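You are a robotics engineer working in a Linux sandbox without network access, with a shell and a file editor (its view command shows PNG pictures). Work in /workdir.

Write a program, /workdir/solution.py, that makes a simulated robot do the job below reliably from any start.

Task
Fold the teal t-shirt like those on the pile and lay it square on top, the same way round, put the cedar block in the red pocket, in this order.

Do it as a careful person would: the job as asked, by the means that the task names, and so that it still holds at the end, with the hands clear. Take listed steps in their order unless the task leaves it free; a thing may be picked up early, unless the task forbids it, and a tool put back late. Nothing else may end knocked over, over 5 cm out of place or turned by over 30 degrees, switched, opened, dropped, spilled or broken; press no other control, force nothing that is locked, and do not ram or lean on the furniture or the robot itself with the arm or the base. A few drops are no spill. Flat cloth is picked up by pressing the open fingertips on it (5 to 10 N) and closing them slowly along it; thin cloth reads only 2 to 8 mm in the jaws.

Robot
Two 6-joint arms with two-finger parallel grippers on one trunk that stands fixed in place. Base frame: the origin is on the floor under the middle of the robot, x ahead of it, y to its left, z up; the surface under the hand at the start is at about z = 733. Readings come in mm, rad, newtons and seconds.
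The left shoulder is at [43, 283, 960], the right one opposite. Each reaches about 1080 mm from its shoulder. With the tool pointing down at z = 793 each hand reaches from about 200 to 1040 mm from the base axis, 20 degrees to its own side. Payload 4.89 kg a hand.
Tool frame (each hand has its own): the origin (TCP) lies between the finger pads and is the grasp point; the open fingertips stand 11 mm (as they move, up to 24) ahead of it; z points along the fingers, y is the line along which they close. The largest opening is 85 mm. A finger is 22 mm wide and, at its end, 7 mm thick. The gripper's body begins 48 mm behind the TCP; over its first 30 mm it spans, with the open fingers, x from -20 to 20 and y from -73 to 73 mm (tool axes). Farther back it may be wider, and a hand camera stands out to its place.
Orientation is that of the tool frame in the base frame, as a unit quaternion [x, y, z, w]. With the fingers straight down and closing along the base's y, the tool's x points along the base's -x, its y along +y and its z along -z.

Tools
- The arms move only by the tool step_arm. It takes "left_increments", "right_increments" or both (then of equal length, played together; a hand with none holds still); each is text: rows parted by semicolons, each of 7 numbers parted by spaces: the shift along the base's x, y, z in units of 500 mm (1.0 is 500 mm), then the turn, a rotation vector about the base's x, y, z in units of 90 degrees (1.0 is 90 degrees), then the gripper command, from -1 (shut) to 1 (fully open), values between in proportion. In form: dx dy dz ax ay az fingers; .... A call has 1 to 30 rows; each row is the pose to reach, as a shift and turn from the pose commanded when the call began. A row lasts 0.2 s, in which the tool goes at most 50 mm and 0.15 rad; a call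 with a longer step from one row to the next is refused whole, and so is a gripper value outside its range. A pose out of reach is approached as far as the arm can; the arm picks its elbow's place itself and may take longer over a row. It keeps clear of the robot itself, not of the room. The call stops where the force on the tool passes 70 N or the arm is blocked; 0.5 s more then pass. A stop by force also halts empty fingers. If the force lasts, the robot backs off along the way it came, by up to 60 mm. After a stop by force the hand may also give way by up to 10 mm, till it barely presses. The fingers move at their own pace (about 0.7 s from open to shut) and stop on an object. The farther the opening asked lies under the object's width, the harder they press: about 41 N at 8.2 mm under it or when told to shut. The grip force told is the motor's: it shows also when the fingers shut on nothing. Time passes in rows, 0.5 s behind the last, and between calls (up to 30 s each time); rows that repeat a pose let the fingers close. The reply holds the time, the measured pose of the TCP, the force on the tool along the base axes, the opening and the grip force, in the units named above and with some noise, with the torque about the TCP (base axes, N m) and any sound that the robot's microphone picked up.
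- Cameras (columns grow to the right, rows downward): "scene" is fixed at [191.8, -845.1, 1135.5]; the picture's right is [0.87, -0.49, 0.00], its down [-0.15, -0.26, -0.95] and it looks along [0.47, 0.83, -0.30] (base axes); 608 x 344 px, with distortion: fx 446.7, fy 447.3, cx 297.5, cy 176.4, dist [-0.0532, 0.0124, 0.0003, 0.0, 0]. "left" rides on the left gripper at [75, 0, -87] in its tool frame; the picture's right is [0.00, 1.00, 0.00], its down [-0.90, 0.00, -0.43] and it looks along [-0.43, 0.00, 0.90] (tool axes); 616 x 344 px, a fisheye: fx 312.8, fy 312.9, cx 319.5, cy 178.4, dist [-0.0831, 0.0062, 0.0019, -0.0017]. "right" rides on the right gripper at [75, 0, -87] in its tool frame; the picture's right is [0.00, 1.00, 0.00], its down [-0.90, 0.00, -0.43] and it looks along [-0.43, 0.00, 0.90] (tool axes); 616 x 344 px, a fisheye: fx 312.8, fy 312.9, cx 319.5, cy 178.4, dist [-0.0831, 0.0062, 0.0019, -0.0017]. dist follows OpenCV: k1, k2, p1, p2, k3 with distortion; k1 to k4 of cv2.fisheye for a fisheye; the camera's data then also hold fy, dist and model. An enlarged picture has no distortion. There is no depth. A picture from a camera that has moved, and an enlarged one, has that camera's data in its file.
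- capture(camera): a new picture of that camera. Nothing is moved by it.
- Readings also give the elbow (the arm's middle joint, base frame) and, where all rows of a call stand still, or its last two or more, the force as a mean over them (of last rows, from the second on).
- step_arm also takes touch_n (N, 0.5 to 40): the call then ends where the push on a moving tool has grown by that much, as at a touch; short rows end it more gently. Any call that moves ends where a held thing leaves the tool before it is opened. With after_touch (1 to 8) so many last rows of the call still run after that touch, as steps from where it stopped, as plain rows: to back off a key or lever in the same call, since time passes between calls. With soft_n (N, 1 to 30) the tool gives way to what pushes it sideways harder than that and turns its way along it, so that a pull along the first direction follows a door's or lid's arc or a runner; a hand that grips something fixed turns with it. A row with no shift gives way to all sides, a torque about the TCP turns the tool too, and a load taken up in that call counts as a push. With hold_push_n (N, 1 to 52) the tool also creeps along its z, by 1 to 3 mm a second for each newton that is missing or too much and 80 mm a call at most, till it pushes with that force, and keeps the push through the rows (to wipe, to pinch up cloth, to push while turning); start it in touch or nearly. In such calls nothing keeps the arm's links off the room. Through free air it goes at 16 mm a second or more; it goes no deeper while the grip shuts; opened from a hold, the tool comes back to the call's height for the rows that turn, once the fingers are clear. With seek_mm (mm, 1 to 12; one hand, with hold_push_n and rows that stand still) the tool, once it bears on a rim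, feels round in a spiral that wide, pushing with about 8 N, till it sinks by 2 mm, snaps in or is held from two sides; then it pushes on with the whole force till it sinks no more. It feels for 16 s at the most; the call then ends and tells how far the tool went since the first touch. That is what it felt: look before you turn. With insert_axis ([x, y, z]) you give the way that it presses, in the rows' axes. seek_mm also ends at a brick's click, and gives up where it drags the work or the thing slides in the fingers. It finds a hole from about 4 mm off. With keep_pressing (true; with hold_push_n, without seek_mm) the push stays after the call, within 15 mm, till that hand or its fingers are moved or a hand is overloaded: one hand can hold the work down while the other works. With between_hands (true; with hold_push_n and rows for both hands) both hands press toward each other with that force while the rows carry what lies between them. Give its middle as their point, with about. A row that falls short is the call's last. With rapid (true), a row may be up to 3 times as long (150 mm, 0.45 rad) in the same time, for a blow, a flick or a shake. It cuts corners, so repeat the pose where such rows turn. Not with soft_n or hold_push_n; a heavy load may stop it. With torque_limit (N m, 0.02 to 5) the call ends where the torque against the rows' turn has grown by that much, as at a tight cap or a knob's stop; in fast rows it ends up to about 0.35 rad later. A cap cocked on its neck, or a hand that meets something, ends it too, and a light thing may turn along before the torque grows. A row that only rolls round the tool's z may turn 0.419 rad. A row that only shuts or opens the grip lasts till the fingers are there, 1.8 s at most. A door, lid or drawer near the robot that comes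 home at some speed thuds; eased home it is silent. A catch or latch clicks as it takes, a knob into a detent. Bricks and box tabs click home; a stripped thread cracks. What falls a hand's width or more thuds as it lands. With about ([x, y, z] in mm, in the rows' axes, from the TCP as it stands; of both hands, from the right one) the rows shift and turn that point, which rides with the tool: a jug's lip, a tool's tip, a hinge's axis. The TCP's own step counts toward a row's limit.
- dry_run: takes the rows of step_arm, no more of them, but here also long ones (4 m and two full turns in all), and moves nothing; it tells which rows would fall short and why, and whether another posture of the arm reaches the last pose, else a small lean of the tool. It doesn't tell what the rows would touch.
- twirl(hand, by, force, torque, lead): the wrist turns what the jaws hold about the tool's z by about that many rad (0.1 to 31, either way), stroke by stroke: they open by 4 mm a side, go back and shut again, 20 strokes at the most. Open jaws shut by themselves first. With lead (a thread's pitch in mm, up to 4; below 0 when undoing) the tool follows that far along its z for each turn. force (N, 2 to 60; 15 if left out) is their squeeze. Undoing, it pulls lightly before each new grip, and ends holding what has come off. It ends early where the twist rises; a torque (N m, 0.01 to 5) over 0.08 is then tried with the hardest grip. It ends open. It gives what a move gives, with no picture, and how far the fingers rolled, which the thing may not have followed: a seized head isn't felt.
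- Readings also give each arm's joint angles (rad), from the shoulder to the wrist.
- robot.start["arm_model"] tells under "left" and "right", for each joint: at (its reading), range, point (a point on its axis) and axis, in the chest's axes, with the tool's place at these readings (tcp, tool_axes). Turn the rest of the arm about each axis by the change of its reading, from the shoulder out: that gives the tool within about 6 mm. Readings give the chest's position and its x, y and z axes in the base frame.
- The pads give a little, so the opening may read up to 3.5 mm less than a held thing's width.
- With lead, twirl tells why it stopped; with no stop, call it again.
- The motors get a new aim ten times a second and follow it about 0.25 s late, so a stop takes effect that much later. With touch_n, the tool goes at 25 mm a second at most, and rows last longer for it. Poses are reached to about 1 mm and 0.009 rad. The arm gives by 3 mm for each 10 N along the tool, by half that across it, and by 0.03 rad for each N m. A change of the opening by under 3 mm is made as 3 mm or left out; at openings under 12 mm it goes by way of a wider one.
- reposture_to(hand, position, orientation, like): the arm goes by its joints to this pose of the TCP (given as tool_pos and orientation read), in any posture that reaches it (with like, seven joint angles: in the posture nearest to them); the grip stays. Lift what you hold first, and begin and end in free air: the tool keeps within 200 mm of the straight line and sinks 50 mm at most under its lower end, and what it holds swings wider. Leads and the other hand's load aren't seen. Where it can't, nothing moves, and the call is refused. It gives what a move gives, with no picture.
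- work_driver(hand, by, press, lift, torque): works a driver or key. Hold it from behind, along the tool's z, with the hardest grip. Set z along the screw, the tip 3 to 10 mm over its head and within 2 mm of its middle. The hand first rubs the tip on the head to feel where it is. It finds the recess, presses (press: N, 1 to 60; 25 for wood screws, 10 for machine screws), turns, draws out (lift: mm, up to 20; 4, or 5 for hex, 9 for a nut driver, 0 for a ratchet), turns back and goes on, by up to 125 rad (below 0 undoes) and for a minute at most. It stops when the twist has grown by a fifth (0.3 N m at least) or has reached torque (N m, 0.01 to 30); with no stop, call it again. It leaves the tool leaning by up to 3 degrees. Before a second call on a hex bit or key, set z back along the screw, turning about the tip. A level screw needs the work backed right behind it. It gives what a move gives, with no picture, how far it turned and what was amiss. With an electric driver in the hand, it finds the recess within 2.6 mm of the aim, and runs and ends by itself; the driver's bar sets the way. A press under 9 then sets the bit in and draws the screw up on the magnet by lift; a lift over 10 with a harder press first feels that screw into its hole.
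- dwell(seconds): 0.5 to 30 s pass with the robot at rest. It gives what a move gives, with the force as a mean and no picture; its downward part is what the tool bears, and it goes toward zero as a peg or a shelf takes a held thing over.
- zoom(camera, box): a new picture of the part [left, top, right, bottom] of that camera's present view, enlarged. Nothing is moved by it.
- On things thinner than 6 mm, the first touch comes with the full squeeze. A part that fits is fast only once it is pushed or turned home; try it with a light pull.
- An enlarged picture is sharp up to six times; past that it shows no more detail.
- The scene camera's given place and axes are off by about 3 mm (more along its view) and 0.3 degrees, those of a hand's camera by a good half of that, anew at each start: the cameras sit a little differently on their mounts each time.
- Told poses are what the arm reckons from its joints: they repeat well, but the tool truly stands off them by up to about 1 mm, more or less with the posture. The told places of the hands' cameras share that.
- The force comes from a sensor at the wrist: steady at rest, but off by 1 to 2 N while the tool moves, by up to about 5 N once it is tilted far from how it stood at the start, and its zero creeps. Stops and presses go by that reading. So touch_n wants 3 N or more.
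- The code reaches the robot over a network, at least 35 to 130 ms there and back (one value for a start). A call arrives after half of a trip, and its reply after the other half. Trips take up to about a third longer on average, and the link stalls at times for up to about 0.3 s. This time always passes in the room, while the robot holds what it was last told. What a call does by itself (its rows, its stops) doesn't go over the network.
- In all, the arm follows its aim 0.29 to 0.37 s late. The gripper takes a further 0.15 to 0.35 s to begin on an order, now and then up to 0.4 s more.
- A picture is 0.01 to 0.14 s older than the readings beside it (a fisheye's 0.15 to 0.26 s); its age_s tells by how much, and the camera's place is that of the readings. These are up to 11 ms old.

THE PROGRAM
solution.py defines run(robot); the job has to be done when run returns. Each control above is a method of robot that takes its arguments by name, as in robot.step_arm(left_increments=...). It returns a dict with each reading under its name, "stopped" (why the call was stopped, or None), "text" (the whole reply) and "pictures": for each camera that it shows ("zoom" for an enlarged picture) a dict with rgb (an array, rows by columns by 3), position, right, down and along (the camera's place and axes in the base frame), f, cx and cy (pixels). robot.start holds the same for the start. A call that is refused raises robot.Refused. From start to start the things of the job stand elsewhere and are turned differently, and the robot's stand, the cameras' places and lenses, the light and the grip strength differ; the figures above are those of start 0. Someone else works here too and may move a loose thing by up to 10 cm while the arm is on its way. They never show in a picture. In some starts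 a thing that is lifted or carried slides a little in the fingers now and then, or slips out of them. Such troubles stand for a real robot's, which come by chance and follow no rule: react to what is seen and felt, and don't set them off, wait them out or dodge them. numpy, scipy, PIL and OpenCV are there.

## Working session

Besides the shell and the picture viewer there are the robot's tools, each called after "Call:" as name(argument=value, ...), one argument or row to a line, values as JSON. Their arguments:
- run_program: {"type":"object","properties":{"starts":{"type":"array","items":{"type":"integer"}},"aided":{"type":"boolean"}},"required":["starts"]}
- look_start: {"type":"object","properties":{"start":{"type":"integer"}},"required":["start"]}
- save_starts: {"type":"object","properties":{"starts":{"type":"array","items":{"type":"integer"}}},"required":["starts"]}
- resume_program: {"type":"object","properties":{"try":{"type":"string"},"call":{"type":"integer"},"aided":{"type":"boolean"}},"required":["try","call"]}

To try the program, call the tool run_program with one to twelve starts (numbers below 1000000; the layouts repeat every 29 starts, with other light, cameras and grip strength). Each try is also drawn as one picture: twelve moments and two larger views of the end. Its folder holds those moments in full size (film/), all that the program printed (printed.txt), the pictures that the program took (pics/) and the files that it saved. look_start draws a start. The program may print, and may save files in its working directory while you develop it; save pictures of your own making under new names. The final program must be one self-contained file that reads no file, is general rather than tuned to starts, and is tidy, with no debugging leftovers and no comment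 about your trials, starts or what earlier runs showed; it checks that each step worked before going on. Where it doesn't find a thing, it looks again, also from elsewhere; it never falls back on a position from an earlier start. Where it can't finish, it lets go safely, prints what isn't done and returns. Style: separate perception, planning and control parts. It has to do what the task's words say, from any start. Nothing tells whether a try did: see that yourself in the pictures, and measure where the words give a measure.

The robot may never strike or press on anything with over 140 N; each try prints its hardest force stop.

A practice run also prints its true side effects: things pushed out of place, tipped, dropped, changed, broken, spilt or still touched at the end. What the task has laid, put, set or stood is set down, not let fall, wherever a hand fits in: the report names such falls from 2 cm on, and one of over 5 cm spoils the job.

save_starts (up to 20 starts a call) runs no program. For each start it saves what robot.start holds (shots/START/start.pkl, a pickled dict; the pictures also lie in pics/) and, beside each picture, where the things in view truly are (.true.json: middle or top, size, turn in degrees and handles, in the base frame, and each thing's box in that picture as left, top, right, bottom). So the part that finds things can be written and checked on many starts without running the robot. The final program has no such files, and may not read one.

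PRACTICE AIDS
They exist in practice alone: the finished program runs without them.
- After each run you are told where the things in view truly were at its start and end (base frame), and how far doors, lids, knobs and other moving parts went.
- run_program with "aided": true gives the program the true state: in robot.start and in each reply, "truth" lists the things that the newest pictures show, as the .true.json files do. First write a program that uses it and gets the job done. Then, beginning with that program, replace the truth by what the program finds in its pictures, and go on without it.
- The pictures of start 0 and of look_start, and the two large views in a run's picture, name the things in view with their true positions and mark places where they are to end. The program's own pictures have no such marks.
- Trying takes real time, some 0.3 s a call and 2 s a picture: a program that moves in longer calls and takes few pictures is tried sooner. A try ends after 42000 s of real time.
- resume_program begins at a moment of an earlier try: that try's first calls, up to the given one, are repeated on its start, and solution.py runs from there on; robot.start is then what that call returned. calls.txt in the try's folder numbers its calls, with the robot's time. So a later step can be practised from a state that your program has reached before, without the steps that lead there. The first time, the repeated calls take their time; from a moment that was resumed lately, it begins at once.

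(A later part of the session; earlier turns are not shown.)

Call:
run_program(
  starts=[123,125,129,134,142,301,304,313,317,290,295,310],
  aided=true,
)

```text
start 123: the program ran to its end; ended at 311 s after 172 calls; force stops 0; side effects: none; picture: runs/022_start123/film.png
truly, at the start (base frame, mm): teal t-shirt middle [844.0, -64.0, 738.0], its own corners (two of the hem, then the upper outer ends) [[1069.0, -240.0, 737.0], [1083.0, 93.0, 738.0], [740.0, 193.0, 738.0], [719.0, -311.0, 738.0]], the middle of its top edge [642.0, -56.0, 737.0], 100% lying open; cedar block middle [889.0, -389.0, 749.0], turned -177.0 degrees; red pocket top [661.0, 294.0, 740.0], turned -92.0 degrees; keeping tray middle [796.0, 329.0, 743.0], turned -92.0 degrees; folded teal t-shirt middle [835.0, 323.0, 769.0]; folded teal t-shirt middle [829.0, 329.0, 749.0]; shallow basket middle [698.0, -460.0, 760.0], turned -94.0 degrees
truly, at the end (base frame, mm): teal t-shirt middle [822.0, 320.0, 778.0], its own corners (two of the hem, then the upper outer ends) [[940.0, 359.0, 778.0], [935.0, 288.0, 777.0], [837.0, 380.0, 778.0], [841.0, 262.0, 781.0]], the middle of its top edge [934.0, 307.0, 782.0], 26% lying open; cedar block middle [660.0, 291.0, 757.0], turned 177.0 degrees; red pocket top [661.0, 294.0, 740.0], turned -92.0 degrees; shallow basket middle [698.0, -460.0, 760.0], turned -94.0 degrees; keeping tray middle [796.0, 329.0, 743.0], turned -92.0 degrees; folded teal t-shirt middle [835.0, 323.0, 761.0]; folded teal t-shirt middle [829.0, 329.0, 746.0]
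truly, parts that move: postal scale tare key slides from 0 (shut) to 3 (open) mm: -0 at the start, -0 to -0 on the way, -0 at the end; numbering press knob turns from 0 (shut) to 18 (open) degrees: -0 at the start, -0 to -0 on the way, -0 at the end; library seal press lever turns from 0 (shut) to 26 (open) degrees: -0 at the start, -0 to -0 on the way, -0 at the end; postage printer print key slides from 0 (shut) to 3 (open) mm: -0 at the start, -0 to -0 on the way, -0 at the end; desk right top drawer slides from 0 (shut) to 360 (open) mm: 0 at the start, 0 to 0 on the way, 0 at the end; desk right second drawer slides from 0 (shut) to 360 (open) mm: 0 at the start, 0 to 0 on the way, 0 at the end; sleeve heat sealer bar turns from 0 (shut) to 24 (open) degrees: -0 at the start, -0 to -0 on the way, -0 at the end; library seal press seal die slides from 0 (shut) to 16 (open) mm: -0 at the start, -0 to -0 on the way, -0 at the end

start 125: the program ran to its end; ended at 301 s after 160 calls; force stops 0; side effects: none; picture: runs/022_start125/film.png
truly, at the start (base frame, mm): teal t-shirt middle [781.0, -103.0, 732.0], its own corners (two of the hem, then the upper outer ends) [[1017.0, -264.0, 732.0], [1009.0, 69.0, 732.0], [661.0, 147.0, 733.0], [672.0, -358.0, 733.0]], the middle of its top edge [578.0, -107.0, 732.0], 100% lying open; cedar block middle [850.0, -427.0, 744.0], turned 146.0 degrees; red pocket top [615.0, 284.0, 735.0], turned -93.0 degrees; folded teal t-shirt middle [790.0, 309.0, 764.0]; keeping tray middle [751.0, 316.0, 738.0], turned -93.0 degrees; folded teal t-shirt middle [784.0, 315.0, 744.0]; shallow basket middle [617.0, -491.0, 755.0], turned -96.0 degrees; numbering press knob middle [839.0, -548.0, 805.0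], turned to -0.0 degrees (shut 0.0, open 18.0); numbering press middle [843.0, -548.0, 773.0], turned -96.0 degrees; sleeved postcard middle [982.0, 241.0, 731.0], turned -95.0 degrees; lot ticket middle [1001.0, 410.0, 731.0], turned -98.0 degrees; library seal press lever middle [944.0, 598.0, 863.0], turned to -0.0 degrees (shut 0.0, open 26.0); desk right top drawer middle [664.0, -362.0, 577.0], slid to 0.0 (shut 0.0, open 360.0)
truly, at the end (base frame, mm): teal t-shirt middle [776.0, 313.0, 776.0], its own corners (two of the hem, then the upper outer ends) [[890.0, 344.0, 773.0], [873.0, 268.0, 771.0], [783.0, 334.0, 769.0], [795.0, 257.0, 779.0]], the middle of its top edge [885.0, 292.0, 773.0], 24% lying open; cedar block middle [614.0, 284.0, 752.0], turned 177.0 degrees; red pocket top [615.0, 284.0, 735.0], turned -93.0 degrees; shallow basket middle [617.0, -491.0, 755.0], turned -96.0 degrees; keeping tray middle [751.0, 316.0, 738.0], turned -93.0 degrees; folded teal t-shirt middle [789.0, 309.0, 758.0]; folded teal t-shirt middle [784.0, 315.0, 742.0]; numbering press knob middle [839.0, -548.0, 805.0], turned to -0.0 degrees (shut 0.0, open 18.0)
truly, parts that move: numbering press knob turns from 0 (shut) to 18 (open) degrees: -0 at the start, -0 to -0 on the way, -0 at the end; library seal press lever turns from 0 (shut) to 26 (open) degrees: -0 at the start, -0 to -0 on the way, -0 at the end; desk right top drawer slides from 0 (shut) to 360 (open) mm: 0 at the start, 0 to 0 on the way, 0 at the end; postal scale tare key slides from 0 (shut) to 3 (open) mm: -0 at the start, -0 to -0 on the way, -0 at the end; desk right second drawer slides from 0 (shut) to 360 (open) mm: 0 at the start, 0 to 0 on the way, 0 at the end; postage printer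 print key slides from 0 (shut) to 3 (open) mm: -0 at the start, -0 to -0 on the way, -0 at the end; library seal press seal die slides from 0 (shut) to 16 (open) mm: -0 at the start, -0 to -0 on the way, -0 at the end; sleeve heat sealer bar turns from 0 (shut) to 24 (open) degrees: -0 at the start, -0 to -0 on the way, -0 at the end

start 129: the program ran to its end; ended at 288 s after 160 calls; force stops 0; side effects: none; picture: runs/022_start129/film.png
truly, at the start (base frame, mm): teal t-shirt middle [716.0, 37.0, 734.0], its own corners (two of the hem, then the upper outer ends) [[477.0, 188.0, 733.0], [556.0, -43.0, 746.0], [832.0, -209.0, 732.0], [818.0, 292.0, 734.0]], the middle of its top edge [917.0, 44.0, 733.0], 100% lying open; cedar block middle [753.0, -289.0, 745.0], turned 177.0 degrees; red pocket top [492.0, 384.0, 736.0], turned -87.0 degrees; shallow basket middle [586.0, -375.0, 756.0], turned -90.0 degrees; folded teal t-shirt middle [662.0, 430.0, 765.0]; keeping tray middle [623.0, 432.0, 739.0], turned -87.0 degrees; folded teal t-shirt middle [656.0, 435.0, 745.0]; numbering press knob middle [817.0, -401.0, 806.0], turned to -0.0 degrees (shut 0.0, open 18.0); desk right top drawer middle [621.0, -237.0, 578.0], slid to 0.0 (shut 0.0, open 360.0); numbering press middle [821.0, -401.0, 774.0], turned -89.0 degrees
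truly, at the end (base frame, mm): teal t-shirt middle [647.0, 436.0, 777.0], its own corners (two of the hem, then the upper outer ends) [[759.0, 476.0, 774.0], [759.0, 399.0, 778.0], [652.0, 464.0, 773.0], [665.0, 381.0, 781.0]], the middle of its top edge [755.0, 439.0, 774.0], 25% lying open; cedar block middle [490.0, 382.0, 753.0], turned -174.0 degrees; red pocket top [492.0, 384.0, 736.0], turned -87.0 degrees; shallow basket middle [586.0, -375.0, 756.0], turned -90.0 degrees; folded teal t-shirt middle [662.0, 430.0, 759.0]; keeping tray middle [623.0, 432.0, 739.0], turned -87.0 degrees; folded teal t-shirt middle [656.0, 435.0, 743.0]; numbering press knob middle [817.0, -401.0, 806.0], turned to -0.0 degrees (shut 0.0, open 18.0); numbering press middle [821.0, -401.0, 774.0], turned -89.0 degrees; sleeved postcard middle [865.0, 400.0, 732.0], turned -88.0 degrees
truly, parts that move: numbering press knob turns from 0 (shut) to 18 (open) degrees: -0 at the start, -0 to -0 on the way, -0 at the end; desk right top drawer slides from 0 (shut) to 360 (open) mm: 0 at the start, 0 to 0 on the way, 0 at the end; postage printer print key slides from 0 (shut) to 3 (open) mm: -0 at the start, -0 to -0 on the way, -0 at the end; postal scale tare key slides from 0 (shut) to 3 (open) mm: -0 at the start, -0 to -0 on the way, -0 at the end; library seal press lever turns from 0 (shut) to 26 (open) degrees: -0 at the start, -0 to -0 on the way, -0 at the end; sleeve heat sealer bar turns from 0 (shut) to 24 (open) degrees: -0 at the start, -0 to -0 on the way, -0 at the end; library seal press seal die slides from 0 (shut) to 16 (open) mm: -0 at the start, -0 to -0 on the way, -0 at the end

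start 134: the program ran to its end; ended at 324 s after 173 calls; force stops 0; side effects: none; picture: runs/022_start134/film.png
truly, at the start (base frame, mm): teal t-shirt middle [842.0, 108.0, 742.0], its own corners (two of the hem, then the upper outer ends) [[1076.0, -56.0, 741.0], [1072.0, 277.0, 742.0], [724.0, 359.0, 743.0], [731.0, -146.0, 743.0]], the middle of its top edge [640.0, 105.0, 741.0], 100% lying open; cedar block middle [898.0, -214.0, 753.0], turned 166.0 degrees; red pocket top [634.0, 479.0, 744.0], turned -88.0 degrees; folded teal t-shirt middle [806.0, 520.0, 773.0]; keeping tray middle [766.0, 523.0, 747.0], turned -88.0 degrees; folded teal t-shirt middle [799.0, 526.0, 753.0]; shallow basket middle [724.0, -298.0, 764.0], turned -90.0 degrees; sleeved postcard middle [1003.0, 472.0, 740.0], turned -89.0 degrees
truly, at the end (base frame, mm): teal t-shirt middle [793.0, 522.0, 782.0], its own corners (two of the hem, then the upper outer ends) [[909.0, 565.0, 779.0], [906.0, 505.0, 783.0], [811.0, 590.0, 787.0], [795.0, 477.0, 780.0]], the middle of its top edge [900.0, 529.0, 784.0], 26% lying open; cedar block middle [635.0, 479.0, 761.0], turned -177.0 degrees; red pocket top [634.0, 479.0, 744.0], turned -88.0 degrees; shallow basket middle [724.0, -298.0, 764.0], turned -90.0 degrees; keeping tray middle [766.0, 523.0, 747.0], turned -88.0 degrees; folded teal t-shirt middle [805.0, 520.0, 764.0]; folded teal t-shirt middle [799.0, 526.0, 750.0]
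truly, parts that move: numbering press knob turns from 0 (shut) to 18 (open) degrees: -0 at the start, -0 to -0 on the way, -0 at the end; desk right top drawer slides from 0 (shut) to 360 (open) mm: 61.8 at the start, 61.8 to 61.8 on the way, 61.8 at the end; postal scale tare key slides from 0 (shut) to 3 (open) mm: -0 at the start, -0 to -0 on the way, -0 at the end; library seal press lever turns from 0 (shut) to 26 (open) degrees: -0 at the start, -0 to -0 on the way, -0 at the end; library seal press seal die slides from 0 (shut) to 16 (open) mm: -0 at the start, -0 to -0 on the way, -0 at the end; postage printer print key slides from 0 (shut) to 3 (open) mm: -0 at the start, -0 to -0 on the way, -0 at the end; sleeve heat sealer bar turns from 0 (shut) to 24 (open) degrees: -0 at the start, -0 to -0 on the way, -0 at the end; desk right second drawer slides from 0 (shut) to 360 (open) mm: 0 at the start, 0 to 0 on the way, 0 at the end

start 142: the program ran to its end; ended at 300 s after 161 calls; force stops 0; side effects: none; picture: runs/022_start142/film.png
truly, at the start (base frame, mm): teal t-shirt middle [660.0, -15.0, 724.0], its own corners (two of the hem, then the upper outer ends) [[780.0, -72.0, 731.0], [911.0, 122.0, 723.0], [576.0, 247.0, 724.0], [520.0, -255.0, 724.0]], the middle of its top edge [461.0, 5.0, 723.0], 100% lying open; cedar block middle [691.0, -338.0, 735.0], turned 180.0 degrees; red pocket top [480.0, 370.0, 726.0], turned -97.0 degrees; folded teal t-shirt middle [656.0, 385.0, 755.0]; keeping tray middle [618.0, 394.0, 729.0], turned -97.0 degrees; folded teal t-shirt middle [650.0, 392.0, 735.0]; numbering press knob middle [740.0, -460.0, 796.0], turned to -0.0 degrees (shut 0.0, open 18.0); shallow basket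 middle [516.0, -427.0, 746.0], turned -93.0 degrees; numbering press middle [744.0, -460.0, 764.0], turned -94.0 degrees
truly, at the end (base frame, mm): teal t-shirt middle [641.0, 396.0, 766.0], its own corners (two of the hem, then the upper outer ends) [[756.0, 419.0, 762.0], [754.0, 361.0, 767.0], [666.0, 451.0, 772.0], [623.0, 396.0, 761.0]], the middle of its top edge [749.0, 381.0, 767.0], 25% lying open; cedar block middle [478.0, 368.0, 743.0], turned 173.0 degrees; red pocket top [480.0, 370.0, 726.0], turned -97.0 degrees; shallow basket middle [516.0, -427.0, 746.0], turned -93.0 degrees; folded teal t-shirt middle [655.0, 386.0, 748.0]; keeping tray middle [618.0, 394.0, 729.0], turned -97.0 degrees; folded teal t-shirt middle [650.0, 392.0, 733.0]; numbering press knob middle [740.0, -460.0, 796.0], turned to -0.0 degrees (shut 0.0, open 18.0); numbering press middle [744.0, -460.0, 764.0], turned -94.0 degrees; sleeved postcard middle [847.0, 335.0, 722.0], turned -93.0 degrees; library seal press lever middle [793.0, 689.0, 854.0], turned to -0.0 degrees (shut 0.0, open 26.0); desk right top drawer middle [557.0, -282.0, 568.0], slid to 0.0 (shut 0.0, open 360.0)
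truly, parts that move: numbering press knob turns from 0 (shut) to 18 (open) degrees: -0 at the start, -0 to -0 on the way, -0 at the end; postage printer print key slides from 0 (shut) to 3 (open) mm: -0 at the start, -0 to -0 on the way, -0 at the end; postal scale tare key slides from 0 (shut) to 3 (open) mm: -0 at the start, -0 to -0 on the way, -0 at the end; desk right top drawer slides from 0 (shut) to 360 (open) mm: 0 at the start, 0 to 0 on the way, 0 at the end; library seal press lever turns from 0 (shut) to 26 (open) degrees: -0 at the start, -0 to -0 on the way, -0 at the end; sleeve heat sealer bar turns from 0 (shut) to 24 (open) degrees: -0 at the start, -0 to -0 on the way, -0 at the end; library seal press seal die slides from 0 (shut) to 16 (open) mm: -0 at the start, -0 to -0 on the way, -0 at the end

start 301: the program ran to its end; ended at 312 s after 160 calls; force stops 0; side effects: none; picture: runs/022_start301/film.png
truly, at the start (base frame, mm): teal t-shirt middle [728.0, 108.0, 740.0], its own corners (two of the hem, then the upper outer ends) [[959.0, -59.0, 739.0], [960.0, 274.0, 740.0], [614.0, 361.0, 740.0], [613.0, -144.0, 740.0]], the middle of its top edge [525.0, 109.0, 739.0], 100% lying open; cedar block middle [813.0, -212.0, 751.0], turned 177.0 degrees; red pocket top [500.0, 484.0, 742.0], turned -92.0 degrees; shallow basket middle [620.0, -298.0, 762.0], turned -89.0 degrees; folded teal t-shirt middle [674.0, 515.0, 771.0]; keeping tray middle [635.0, 520.0, 745.0], turned -92.0 degrees; folded teal t-shirt middle [668.0, 521.0, 751.0]; numbering press knob middle [846.0, -326.0, 813.0], turned to -0.0 degrees (shut 0.0, open 18.0); numbering press middle [850.0, -326.0, 780.0], turned -88.0 degrees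; desk right top drawer middle [647.0, -165.0, 584.0], slid to 0.0 (shut 0.0, open 360.0)
truly, at the end (base frame, mm): teal t-shirt middle [654.0, 515.0, 782.0], its own corners (two of the hem, then the upper outer ends) [[766.0, 548.0, 779.0], [763.0, 485.0, 781.0], [668.0, 564.0, 782.0], [676.0, 461.0, 784.0]], the middle of its top edge [765.0, 516.0, 786.0], 26% lying open; cedar block middle [498.0, 483.0, 759.0], turned -180.0 degrees; red pocket top [500.0, 484.0, 742.0], turned -92.0 degrees; shallow basket middle [620.0, -298.0, 762.0], turned -89.0 degrees; keeping tray middle [635.0, 520.0, 745.0], turned -92.0 degrees; folded teal t-shirt middle [674.0, 515.0, 764.0]; folded teal t-shirt middle [668.0, 521.0, 749.0]; numbering press knob middle [846.0, -326.0, 813.0], turned to -0.0 degrees (shut 0.0, open 18.0); numbering press middle [850.0, -326.0, 780.0], turned -88.0 degrees
truly, parts that move: numbering press knob turns from 0 (shut) to 18 (open) degrees: -0 at the start, -0 to -0 on the way, -0 at the end; desk right top drawer slides from 0 (shut) to 360 (open) mm: 0 at the start, 0 to 0 on the way, 0 at the end; postage printer print key slides from 0 (shut) to 3 (open) mm: -0 at the start, -0 to -0 on the way, -0 at the end; postal scale tare key slides from 0 (shut) to 3 (open) mm: -0 at the start, -0 to -0 on the way, -0 at the end; library seal press lever turns from 0 (shut) to 26 (open) degrees: -0 at the start, -0 to -0 on the way, -0 at the end; library seal press seal die slides from 0 (shut) to 16 (open) mm: -0 at the start, -0 to -0 on the way, -0 at the end; sleeve heat sealer bar turns from 0 (shut) to 24 (open) degrees: -0 at the start, -0 to -0 on the way, -0 at the end

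start 304: the program ran to its end; ended at 296 s after 160 calls; force stops 0; side effects: none; picture: runs/022_start304/film.png
truly, at the start (base frame, mm): teal t-shirt middle [704.0, 25.0, 734.0], its own corners (two of the hem, then the upper outer ends) [[936.0, -142.0, 733.0], [936.0, 191.0, 734.0], [590.0, 277.0, 735.0], [589.0, -228.0, 735.0]], the middle of its top edge [501.0, 25.0, 733.0], 100% lying open; cedar block middle [762.0, -290.0, 746.0], turned -171.0 degrees; red pocket top [481.0, 413.0, 737.0], turned -89.0 degrees; folded teal t-shirt middle [654.0, 451.0, 765.0]; folded teal t-shirt middle [647.0, 457.0, 745.0]; keeping tray middle [615.0, 455.0, 740.0], turned -89.0 degrees; sleeved postcard middle [856.0, 392.0, 732.0], turned -87.0 degrees; shallow basket middle [595.0, -384.0, 757.0], turned -88.0 degrees; lot ticket middle [851.0, 562.0, 732.0], turned -90.0 degrees; numbering press knob middle [823.0, -409.0, 807.0], turned to -0.0 degrees (shut 0.0, open 18.0); library seal press lever middle [769.0, 740.0, 864.0], turned to -0.0 degrees (shut 0.0, open 26.0); numbering press middle [826.0, -409.0, 775.0], turned -88.0 degrees; library seal press seal die middle [796.0, 740.0, 790.0], slid to -0.0 (shut 0.0, open 16.0)
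truly, at the end (base frame, mm): teal t-shirt middle [640.0, 450.0, 775.0], its own corners (two of the hem, then the upper outer ends) [[758.0, 508.0, 777.0], [755.0, 414.0, 774.0], [642.0, 510.0, 773.0], [661.0, 391.0, 783.0]], the middle of its top edge [750.0, 444.0, 780.0], 27% lying open; cedar block middle [481.0, 413.0, 754.0], turned 180.0 degrees; red pocket top [481.0, 413.0, 737.0], turned -89.0 degrees; shallow basket middle [595.0, -384.0, 757.0], turned -88.0 degrees; folded teal t-shirt middle [653.0, 451.0, 757.0]; keeping tray middle [615.0, 455.0, 740.0], turned -89.0 degrees; folded teal t-shirt middle [647.0, 456.0, 743.0]; numbering press knob middle [823.0, -409.0, 807.0], turned to -0.0 degrees (shut 0.0, open 18.0); numbering press middle [826.0, -409.0, 775.0], turned -88.0 degrees; sleeved postcard middle [856.0, 392.0, 732.0], turned -87.0 degrees
truly, parts that move: numbering press knob turns from 0 (shut) to 18 (open) degrees: -0 at the start, -0 to -0 on the way, -0 at the end; library seal press lever turns from 0 (shut) to 26 (open) degrees: -0 at the start, -0 to -0 on the way, -0 at the end; library seal press seal die slides from 0 (shut) to 16 (open) mm: -0 at the start, -0 to -0 on the way, -0 at the end; postal scale tare key slides from 0 (shut) to 3 (open) mm: -0 at the start, -0 to -0 on the way, -0 at the end; postage printer print key slides from 0 (shut) to 3 (open) mm: -0 at the start, -0 to -0 on the way, -0 at the end; desk right top drawer slides from 0 (shut) to 360 (open) mm: 0 at the start, 0 to 0 on the way, 0 at the end; desk right second drawer slides from 0 (shut) to 360 (open) mm: 0 at the start, 0 to 0 on the way, 0 at the end; sleeve heat sealer bar turns from 0 (shut) to 24 (open) degrees: -0 at the start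, -0 to -0 on the way, -0 at the end

start 313: the program ran to its end; ended at 302 s after 161 calls; force stops 0; side effects: none; picture: runs/022_start313/film.png
truly, at the start (base frame, mm): teal t-shirt middle [680.0, -74.0, 735.0], its own corners (two of the hem, then the upper outer ends) [[909.0, -243.0, 734.0], [914.0, 90.0, 735.0], [569.0, 180.0, 735.0], [561.0, -324.0, 735.0]], the middle of its top edge [477.0, -71.0, 734.0], 100% lying open; cedar block middle [712.0, -398.0, 746.0], turned 170.0 degrees; red pocket top [515.0, 333.0, 737.0], turned -97.0 degrees; folded teal t-shirt middle [691.0, 348.0, 766.0]; folded teal t-shirt middle [686.0, 354.0, 746.0]; keeping tray middle [653.0, 357.0, 740.0], turned -97.0 degrees; sleeved postcard middle [884.0, 268.0, 733.0], turned -96.0 degrees; shallow basket middle [507.0, -475.0, 757.0], turned -95.0 degrees; numbering press knob middle [733.0, -519.0, 807.0], turned to -0.0 degrees (shut 0.0, open 18.0); lot ticket middle [905.0, 437.0, 733.0], turned -99.0 degrees
truly, at the end (base frame, mm): teal t-shirt middle [675.0, 350.0, 776.0], its own corners (two of the hem, then the upper outer ends) [[782.0, 393.0, 771.0], [792.0, 295.0, 775.0], [701.0, 409.0, 780.0], [680.0, 298.0, 776.0]], the middle of its top edge [780.0, 339.0, 783.0], 26% lying open; cedar block middle [516.0, 332.0, 754.0], turned 173.0 degrees; red pocket top [515.0, 333.0, 737.0], turned -97.0 degrees; shallow basket middle [507.0, -475.0, 757.0], turned -95.0 degrees; keeping tray middle [653.0, 357.0, 740.0], turned -97.0 degrees; folded teal t-shirt middle [691.0, 348.0, 759.0]; folded teal t-shirt middle [686.0, 354.0, 744.0]; numbering press knob middle [733.0, -519.0, 807.0], turned to -0.0 degrees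 (shut 0.0, open 18.0); numbering press middle [737.0, -520.0, 775.0], turned -97.0 degrees; library seal press lever middle [850.0, 625.0, 865.0], turned to -0.0 degrees (shut 0.0, open 26.0); desk right top drawer middle [560.0, -331.0, 579.0], slid to 0.0 (shut 0.0, open 360.0)
truly, parts that move: numbering press knob turns from 0 (shut) to 18 (open) degrees: -0 at the start, -0 to -0 on the way, -0 at the end; library seal press lever turns from 0 (shut) to 26 (open) degrees: -0 at the start, -0 to -0 on the way, -0 at the end; postal scale tare key slides from 0 (shut) to 3 (open) mm: -0 at the start, -0 to -0 on the way, -0 at the end; postage printer print key slides from 0 (shut) to 3 (open) mm: -0 at the start, -0 to -0 on the way, -0 at the end; desk right top drawer slides from 0 (shut) to 360 (open) mm: 0 at the start, 0 to 0 on the way, 0 at the end; desk right second drawer slides from 0 (shut) to 360 (open) mm: 38 at the start, 38 to 38 on the way, 38 at the end; sleeve heat sealer bar turns from 0 (shut) to 24 (open) degrees: -0 at the start, -0 to -0 on the way, -0 at the end; library seal press seal die slides from 0 (shut) to 16 (open) mm: -0 at the start, -0 to -0 on the way, -0 at the end

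start 317: the program ran to its end; ended at 311 s after 160 calls; force stops 0; side effects: none; picture: runs/022_start317/film.png
truly, at the start (base frame, mm): teal t-shirt middle [649.0, 67.0, 724.0], its own corners (two of the hem, then the upper outer ends) [[873.0, -110.0, 723.0], [861.0, 149.0, 724.0], [551.0, 326.0, 723.0], [522.0, -178.0, 724.0]], the middle of its top edge [449.0, 79.0, 723.0], 100% lying open; cedar block middle [764.0, -246.0, 735.0], turned 177.0 degrees; red pocket top [412.0, 435.0, 726.0], turned -87.0 degrees; folded teal t-shirt middle [583.0, 478.0, 755.0]; folded teal t-shirt middle [577.0, 484.0, 735.0]; keeping tray middle [544.0, 481.0, 729.0], turned -87.0 degrees; sleeved postcard middle [788.0, 441.0, 722.0], turned -85.0 degrees; shallow basket middle [559.0, -345.0, 746.0], turned -86.0 degrees; numbering press knob middle [787.0, -361.0, 796.0], turned to -0.0 degrees (shut 0.0, open 18.0)
truly, at the end (base frame, mm): teal t-shirt middle [573.0, 480.0, 764.0], its own corners (two of the hem, then the upper outer ends) [[678.0, 532.0, 764.0], [681.0, 456.0, 758.0], [589.0, 515.0, 758.0], [605.0, 429.0, 768.0]], the middle of its top edge [683.0, 494.0, 765.0], 28% lying open; cedar block middle [412.0, 434.0, 743.0], turned -177.0 degrees; red pocket top [412.0, 435.0, 726.0], turned -87.0 degrees; shallow basket middle [559.0, -345.0, 746.0], turned -86.0 degrees; folded teal t-shirt middle [583.0, 478.0, 747.0]; keeping tray middle [544.0, 481.0, 729.0], turned -87.0 degrees; folded teal t-shirt middle [577.0, 484.0, 732.0]; numbering press knob middle [787.0, -361.0, 796.0], turned to -0.0 degrees (shut 0.0, open 18.0); numbering press middle [791.0, -361.0, 764.0], turned -86.0 degrees; sleeved postcard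 middle [788.0, 441.0, 722.0], turned -85.0 degrees; lot ticket middle [776.0, 610.0, 722.0], turned -88.0 degrees
truly, parts that move: numbering press knob turns from 0 (shut) to 18 (open) degrees: -0 at the start, -0 to -0 on the way, -0 at the end; postage printer print key slides from 0 (shut) to 3 (open) mm: -0 at the start, -0 to -0 on the way, -0 at the end; postal scale tare key slides from 0 (shut) to 3 (open) mm: -0 at the start, -0 to -0 on the way, -0 at the end; desk right top drawer slides from 0 (shut) to 360 (open) mm: 0 at the start, 0 to 0 on the way, 0 at the end; library seal press lever turns from 0 (shut) to 26 (open) degrees: -0 at the start, -0 to -0 on the way, -0 at the end; library seal press seal die slides from 0 (shut) to 16 (open) mm: -0 at the start, -0 to -0 on the way, -0 at the end; sleeve heat sealer bar turns from 0 (shut) to 24 (open) degrees: -0 at the start, -0 to -0 on the way, -0 at the end

start 290: the program ran to its end; ended at 299 s after 160 calls; force stops 0; side effects: none; picture: runs/022_start290/film.png
truly, at the start (base frame, mm): teal t-shirt middle [723.0, -76.0, 735.0], its own corners (two of the hem, then the upper outer ends) [[936.0, -265.0, 734.0], [920.0, 31.0, 734.0], [638.0, 187.0, 735.0], [582.0, -314.0, 735.0]], the middle of its top edge [521.0, -54.0, 734.0], 100% lying open; cedar block middle [792.0, -404.0, 747.0], turned 161.0 degrees; red pocket top [553.0, 334.0, 738.0], turned -95.0 degrees; shallow basket middle [552.0, -463.0, 758.0], turned -97.0 degrees; numbering press knob middle [773.0, -522.0, 808.0], turned to -0.0 degrees (shut 0.0, open 18.0); keeping tray middle [690.0, 362.0, 741.0], turned -95.0 degrees; folded teal t-shirt middle [728.0, 354.0, 766.0];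 folded teal t-shirt middle [723.0, 360.0, 746.0]; numbering press middle [777.0, -523.0, 776.0], turned -97.0 degrees
truly, at the end (base frame, mm): teal t-shirt middle [715.0, 355.0, 777.0], its own corners (two of the hem, then the upper outer ends) [[835.0, 418.0, 775.0], [815.0, 303.0, 774.0], [724.0, 398.0, 774.0], [728.0, 289.0, 787.0]], the middle of its top edge [824.0, 333.0, 775.0], 29% lying open; cedar block middle [552.0, 334.0, 755.0], turned 175.0 degrees; red pocket top [553.0, 334.0, 738.0], turned -95.0 degrees; shallow basket middle [552.0, -463.0, 758.0], turned -97.0 degrees; keeping tray middle [690.0, 362.0, 741.0], turned -95.0 degrees; folded teal t-shirt middle [728.0, 354.0, 760.0]; folded teal t-shirt middle [723.0, 360.0, 744.0]; numbering press knob middle [773.0, -522.0, 808.0], turned to -0.0 degrees (shut 0.0, open 18.0); numbering press middle [777.0, -523.0, 776.0], turned -97.0 degrees; desk right top drawer middle [600.0, -334.0, 580.0], slid to 0.0 (shut 0.0, open 360.0)
truly, parts that move: numbering press knob turns from 0 (shut) to 18 (open) degrees: -0 at the start, -0 to -0 on the way, -0 at the end; library seal press lever turns from 0 (shut) to 26 (open) degrees: -0 at the start, -0 to -0 on the way, -0 at the end; postal scale tare key slides from 0 (shut) to 3 (open) mm: -0 at the start, -0 to -0 on the way, -0 at the end; postage printer print key slides from 0 (shut) to 3 (open) mm: -0 at the start, -0 to -0 on the way, -0 at the end; desk right top drawer slides from 0 (shut) to 360 (open) mm: 0 at the start, 0 to 0 on the way, 0 at the end; desk right second drawer slides from 0 (shut) to 360 (open) mm: 0 at the start, 0 to 0 on the way, 0 at the end; library seal press seal die slides from 0 (shut) to 16 (open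) mm: -0 at the start, -0 to -0 on the way, -0 at the end; sleeve heat sealer bar turns from 0 (shut) to 24 (open) degrees: -0 at the start, -0 to -0 on the way, -0 at the end

start 295: the program ran to its end; ended at 293 s after 160 calls; force stops 0; side effects: none; picture: runs/022_start295/film.png
truly, at the start (base frame, mm): teal t-shirt middle [669.0, -17.0, 740.0], its own corners (two of the hem, then the upper outer ends) [[903.0, -180.0, 739.0], [898.0, 153.0, 740.0], [550.0, 233.0, 740.0], [558.0, -272.0, 740.0]], the middle of its top edge [466.0, -21.0, 739.0], 100% lying open; cedar block middle [679.0, -335.0, 751.0], turned 175.0 degrees; red pocket top [509.0, 363.0, 742.0], turned -97.0 degrees; numbering press knob middle [724.0, -463.0, 812.0], turned to -0.0 degrees (shut 0.0, open 18.0); numbering press middle [728.0, -463.0, 780.0], turned -97.0 degrees; shallow basket middle [502.0, -405.0, 762.0], turned -97.0 degrees; folded teal t-shirt middle [685.0, 377.0, 771.0]; postage printer print key middle [1013.0, -285.0, 868.0], slid to -0.0 (shut 0.0, open 3.0); folded teal t-shirt middle [680.0, 383.0, 751.0]; keeping tray middle [647.0, 386.0, 745.0], turned -97.0 degrees; postage printer middle [1025.0, -286.0, 800.0], turned -97.0 degrees; sleeved postcard middle [872.0, 325.0, 738.0], turned -96.0 degrees; postcard bundle middle [1013.0, -501.0, 770.0], turned -90.0 degrees; postcard bundle middle [1023.0, -513.0, 792.0], turned -116.0 degrees; postal scale tare key middle [936.0, -123.0, 759.0], slid to -0.0 (shut 0.0, open 3.0); postcard bundle middle [1017.0, -507.0, 748.0], turned -107.0 degrees
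truly, at the end (base frame, mm): teal t-shirt middle [671.0, 384.0, 781.0], its own corners (two of the hem, then the upper outer ends) [[792.0, 412.0, 780.0], [762.0, 329.0, 777.0], [680.0, 428.0, 779.0], [689.0, 331.0, 787.0]], the middle of its top edge [784.0, 371.0, 781.0], 25% lying open; cedar block middle [508.0, 364.0, 759.0], turned 173.0 degrees; red pocket top [509.0, 363.0, 742.0], turned -97.0 degrees; shallow basket middle [502.0, -405.0, 762.0], turned -97.0 degrees; keeping tray middle [647.0, 386.0, 745.0], turned -97.0 degrees; numbering press knob middle [724.0, -463.0, 812.0], turned to -0.0 degrees (shut 0.0, open 18.0); folded teal t-shirt middle [685.0, 377.0, 764.0]; folded teal t-shirt middle [680.0, 383.0, 749.0]; numbering press middle [728.0, -463.0, 780.0], turned -97.0 degrees; desk right top drawer middle [550.0, -276.0, 584.0], slid to 0.0 (shut 0.0, open 360.0)
truly, parts that move: numbering press knob turns from 0 (shut) to 18 (open) degrees: -0 at the start, -0 to -0 on the way, -0 at the end; postage printer print key slides from 0 (shut) to 3 (open) mm: -0 at the start, -0 to -0 on the way, -0 at the end; postal scale tare key slides from 0 (shut) to 3 (open) mm: -0 at the start, -0 to -0 on the way, -0 at the end; library seal press lever turns from 0 (shut) to 26 (open) degrees: -0 at the start, -0 to -0 on the way, -0 at the end; desk right top drawer slides from 0 (shut) to 360 (open) mm: 0 at the start, 0 to 0 on the way, 0 at the end; sleeve heat sealer bar turns from 0 (shut) to 24 (open) degrees: -0 at the start, -0 to -0 on the way, -0 at the end; library seal press seal die slides from 0 (shut) to 16 (open) mm: -0 at the start, -0 to -0 on the way, -0 at the end

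start 310: the program ran to its end; ended at 297 s after 162 calls; force stops 0; side effects: none; picture: runs/022_start310/film.png
truly, at the start (base frame, mm): teal t-shirt middle [663.0, 73.0, 724.0], its own corners (two of the hem, then the upper outer ends) [[889.0, -94.0, 723.0], [886.0, 236.0, 723.0], [537.0, 315.0, 723.0], [669.0, -42.0, 741.0]], the middle of its top edge [459.0, 60.0, 723.0], 96% lying open; cedar block middle [717.0, -253.0, 735.0], turned -154.0 degrees; red pocket top [441.0, 450.0, 726.0], turned -90.0 degrees; folded teal t-shirt middle [614.0, 484.0, 755.0]; numbering press knob middle [760.0, -373.0, 796.0], turned to -0.0 degrees (shut 0.0, open 18.0); folded teal t-shirt middle [608.0, 490.0, 735.0]; keeping tray middle [575.0, 489.0, 729.0], turned -90.0 degrees; shallow basket middle [534.0, -339.0, 746.0], turned -90.0 degrees; postal scale tare key middle [934.0, -13.0, 743.0], slid to -0.0 (shut 0.0, open 3.0); numbering press middle [764.0, -373.0, 764.0], turned -90.0 degrees; postage printer print key middle [1028.0, -166.0, 851.0], slid to -0.0 (shut 0.0, open 3.0); desk right top drawer middle [567.0, -206.0, 568.0], slid to 0.0 (shut 0.0, open 360.0); sleeved postcard middle [823.0, 426.0, 722.0], turned 91.0 degrees; postage printer middle [1041.0, -166.0, 783.0], turned -90.0 degrees; library seal press lever middle [749.0, 777.0, 854.0], turned to -0.0 degrees (shut 0.0, open 26.0); lot ticket middle [825.0, 596.0, 722.0], turned -92.0 degrees
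truly, at the end (base frame, mm): teal t-shirt middle [593.0, 497.0, 767.0], its own corners (two of the hem, then the upper outer ends) [[724.0, 533.0, 770.0], [712.0, 459.0, 766.0], [610.0, 560.0, 775.0], [577.0, 446.0, 764.0]], the middle of its top edge [694.0, 511.0, 776.0], 25% lying open; cedar block middle [439.0, 449.0, 743.0], turned -1.0 degrees; red pocket top [441.0, 450.0, 726.0], turned -90.0 degrees; shallow basket middle [534.0, -339.0, 746.0], turned -90.0 degrees; folded teal t-shirt middle [614.0, 485.0, 749.0]; keeping tray middle [575.0, 489.0, 729.0], turned -90.0 degrees; folded teal t-shirt middle [608.0, 490.0, 733.0]; numbering press knob middle [760.0, -373.0, 796.0], turned to -0.0 degrees (shut 0.0, open 18.0); numbering press middle [764.0, -373.0, 764.0], turned -90.0 degrees; sleeved postcard middle [823.0, 426.0, 722.0], turned 91.0 degrees
truly, parts that move: numbering press knob turns from 0 (shut) to 18 (open) degrees: -0 at the start, -0 to -0 on the way, -0 at the end; postal scale tare key slides from 0 (shut) to 3 (open) mm: -0 at the start, -0 to -0 on the way, -0 at the end; postage printer print key slides from 0 (shut) to 3 (open) mm: -0 at the start, -0 to -0 on the way, -0 at the end; desk right top drawer slides from 0 (shut) to 360 (open) mm: 0 at the start, 0 to 0 on the way, 0 at the end; library seal press lever turns from 0 (shut) to 26 (open) degrees: -0 at the start, -0 to -0 on the way, -0 at the end; desk right second drawer slides from 0 (shut) to 360 (open) mm: 0 at the start, 0 to 0 on the way, 0 at the end; sleeve heat sealer bar turns from 0 (shut) to 24 (open) degrees: -0 at the start, -0 to -0 on the way, -0 at the end; library seal press seal die slides from 0 (shut) to 16 (open) mm: -0 at the start,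 -0 to -0 on the way, -0 at the end
```

```bash
cd /workdir; python3 dev/show.py 2,3,-2,-1 '^(var|T1|TS|TR|PR|half|strip|packet|stack|tray)'
```

```text
# 123 half 86.9 turn 0.8; strip 425 hemw 183 w 176; T13 mid 11 top 32 neckhem 422.0 451.0 447.0; packet 213.8 186.5; stack dz 14.0 5.0 -3.0 4.0 10.0; TS mid 2 top 19 c -3 -3 neck 110 -13 hem 114 39 111 -32 cor -93 -94 107 -80 100 75 -93 80; tray -3.0 1.0 0.65; 
# 125 half 87.7 turn -1.1; strip 428 hemw 189 w 183; T13 mid 12 top 45 neckhem 421.0 440.0 445.0; packet 203.3 189.4; stack dz 16.0 7.0 5.0 5.0 3.0; TS mid 6 top 26 c -5 -2 neck 105 -19 hem 107 34 94 -43 cor -92 -96 107 -73 100 65 -86 96; tray 1.5 2.0 0.54; 
# 129 half 89.7 turn -0.8; strip 428 hemw 191 w 185; T13 mid 11 top 34 neckhem 417.0 447.0 445.0; packet 217.8 193.7; stack dz 18.0 1.0 4.0 6.0 -1.0; TS mid 6 top 24 c -4 6 neck 104 0 hem 111 37 105 -40 cor -88 -85 104 -67 97 85 -88 89; tray -1.5 2.0 0.42; 
# 134 half 80.6 turn -1.9; strip 424 hemw 167 w 173; T13 mid 12 top 37 neckhem 414.0 451.0 447.0; packet 220.0 180.9; stack dz 12.0 7.0 1.0 5.0 2.0; TS mid 3 top 20 c -8 -1 neck 100 0 hem 111 35 104 -25 cor -105 -88 95 -81 92 77 -97 85; tray 1.0 0.0 0.21; 
# 142 half 84.4 turn 0.2; strip 423 hemw 194 w 188; T13 mid 11 top 34 neckhem 411.0 454.0 463.0; packet 223.7 190.2; stack dz 18.0 2.0 10.0 4.0 0.0; TS mid 5 top 23 c -5 8 neck 104 4 hem 107 42 110 -16 cor 117 -48 107 70 -94 99 -90 -86; tray -2.0 2.0 0.29; 
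# 290 half 89.0 turn -0.1; strip 431 hemw 196 w 186; T13 mid 12 top 39 neckhem 419.0 448.0 452.0; packet 221.2 199.5; stack dz 18.0 5.0 16.0 5.0 12.0; TS mid 5 top 24 c -5 -3 neck 105 -17 hem 110 69 98 -48 cor -94 -93 117 -69 79 104 -96 88; tray 0.5 1.5 0.44; 
# 295 half 90.1 turn -2.6; strip 425 hemw 197 w 187; T13 mid 12 top 33 neckhem 414.0 442.0 443.0; packet 218.5 194.3; stack dz 14.0 4.0 8.0 4.0 2.0; TS mid 4 top 25 c -4 2 neck 110 2 hem 113 43 92 -42 cor -88 -93 118 -54 103 83 -88 98; tray 1.0 2.5 0.65; 
# 301 half 87.4 turn -0.0; strip 427 hemw 179 w 181; T13 mid 13 top 39 neckhem 424.0 448.0 442.0; packet 211.1 185.7; stack dz 16.0 0.0 5.0 6.0 4.0; TS mid 5 top 27 c -10 -1 neck 101 1 hem 102 33 100 -30 cor -97 -92 88 -84 88 89 -108 82; tray -0.5 2.0 0.16; 
# 304 half 87.5 turn -1.1; strip 425 hemw 177 w 177; T13 mid 12 top 38 neckhem 412.0 445.0 439.0; packet 215.5 182.0; stack dz 16.0 4.0 1.0 6.0 3.0; TS mid 3 top 25 c -8 -4 neck 101 -14 hem 112 50 105 -44 cor -98 -95 111 -65 79 88 -102 89; tray -0.0 3.0 0.54; 
# 310 half 92.2 turn 1.8; strip 430 hemw 181 w 178; T13 mid 12 top 37 neckhem 412.0 460.0 461.0; packet 227.3 185.2; stack dz 18.0 9.0 6.0 5.0 0.0; TS mid 6 top 37 c -11 10 neck 90 23 hem 121 44 108 -30 cor -100 -74 87 -69 84 87 -99 95; tray -1.5 1.5 0.24; 
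# 313 half 87.4 turn 0.3; strip 431 hemw 189 w 185; T13 mid 12 top 38 neckhem 421.0 455.0 457.0; packet 222.9 190.0; stack dz 16.0 4.0 -1.0 4.0 8.0; TS mid 4 top 27 c -7 0 neck 99 1 hem 95 55 116 -42 cor -99 -92 92 -89 86 86 -98 88; tray -0.5 0.5 0.31; 
# 317 half 88.2 turn 1.1; strip 429 hemw 178 w 185; T13 mid 12 top 40 neckhem 417.0 446.0 438.0; packet 217.0 189.5; stack dz 14.0 11.0 9.0 5.0 14.0; TS mid 3 top 22 c -1 1 neck 109 8 hem 107 46 105 -30 cor -87 -100 107 -81 96 94 -100 88; tray -0.5 0.5 0.63; 
```

View /workdir/dev/v.jpg

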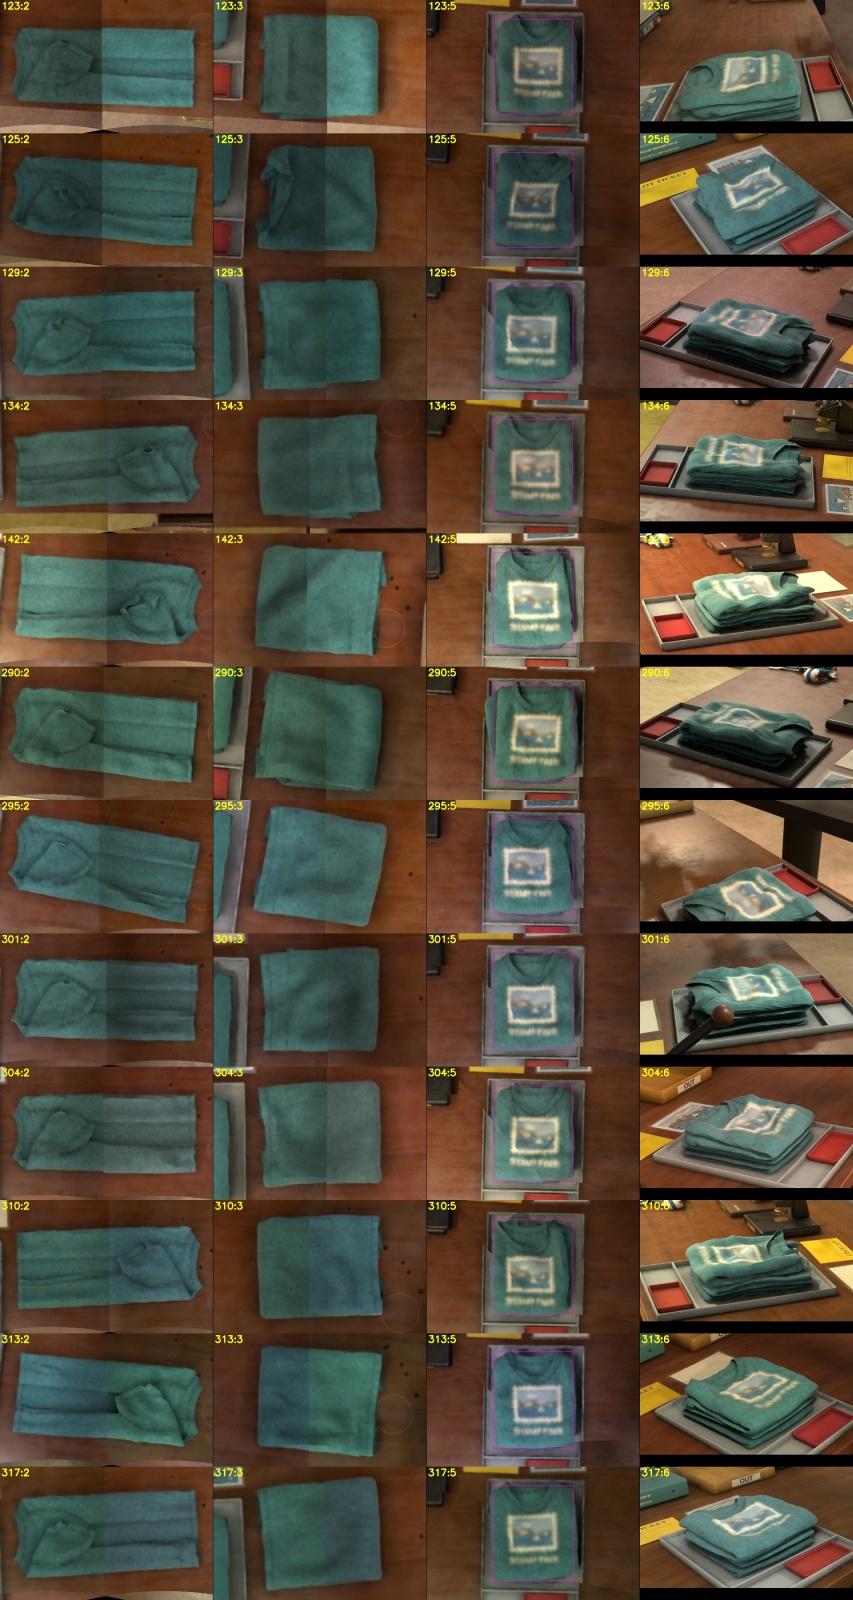

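```bash
cd /workdir; python3 dev/show.py -2,-1 'xxxx' >/dev/null
```

```text
(no output)
```

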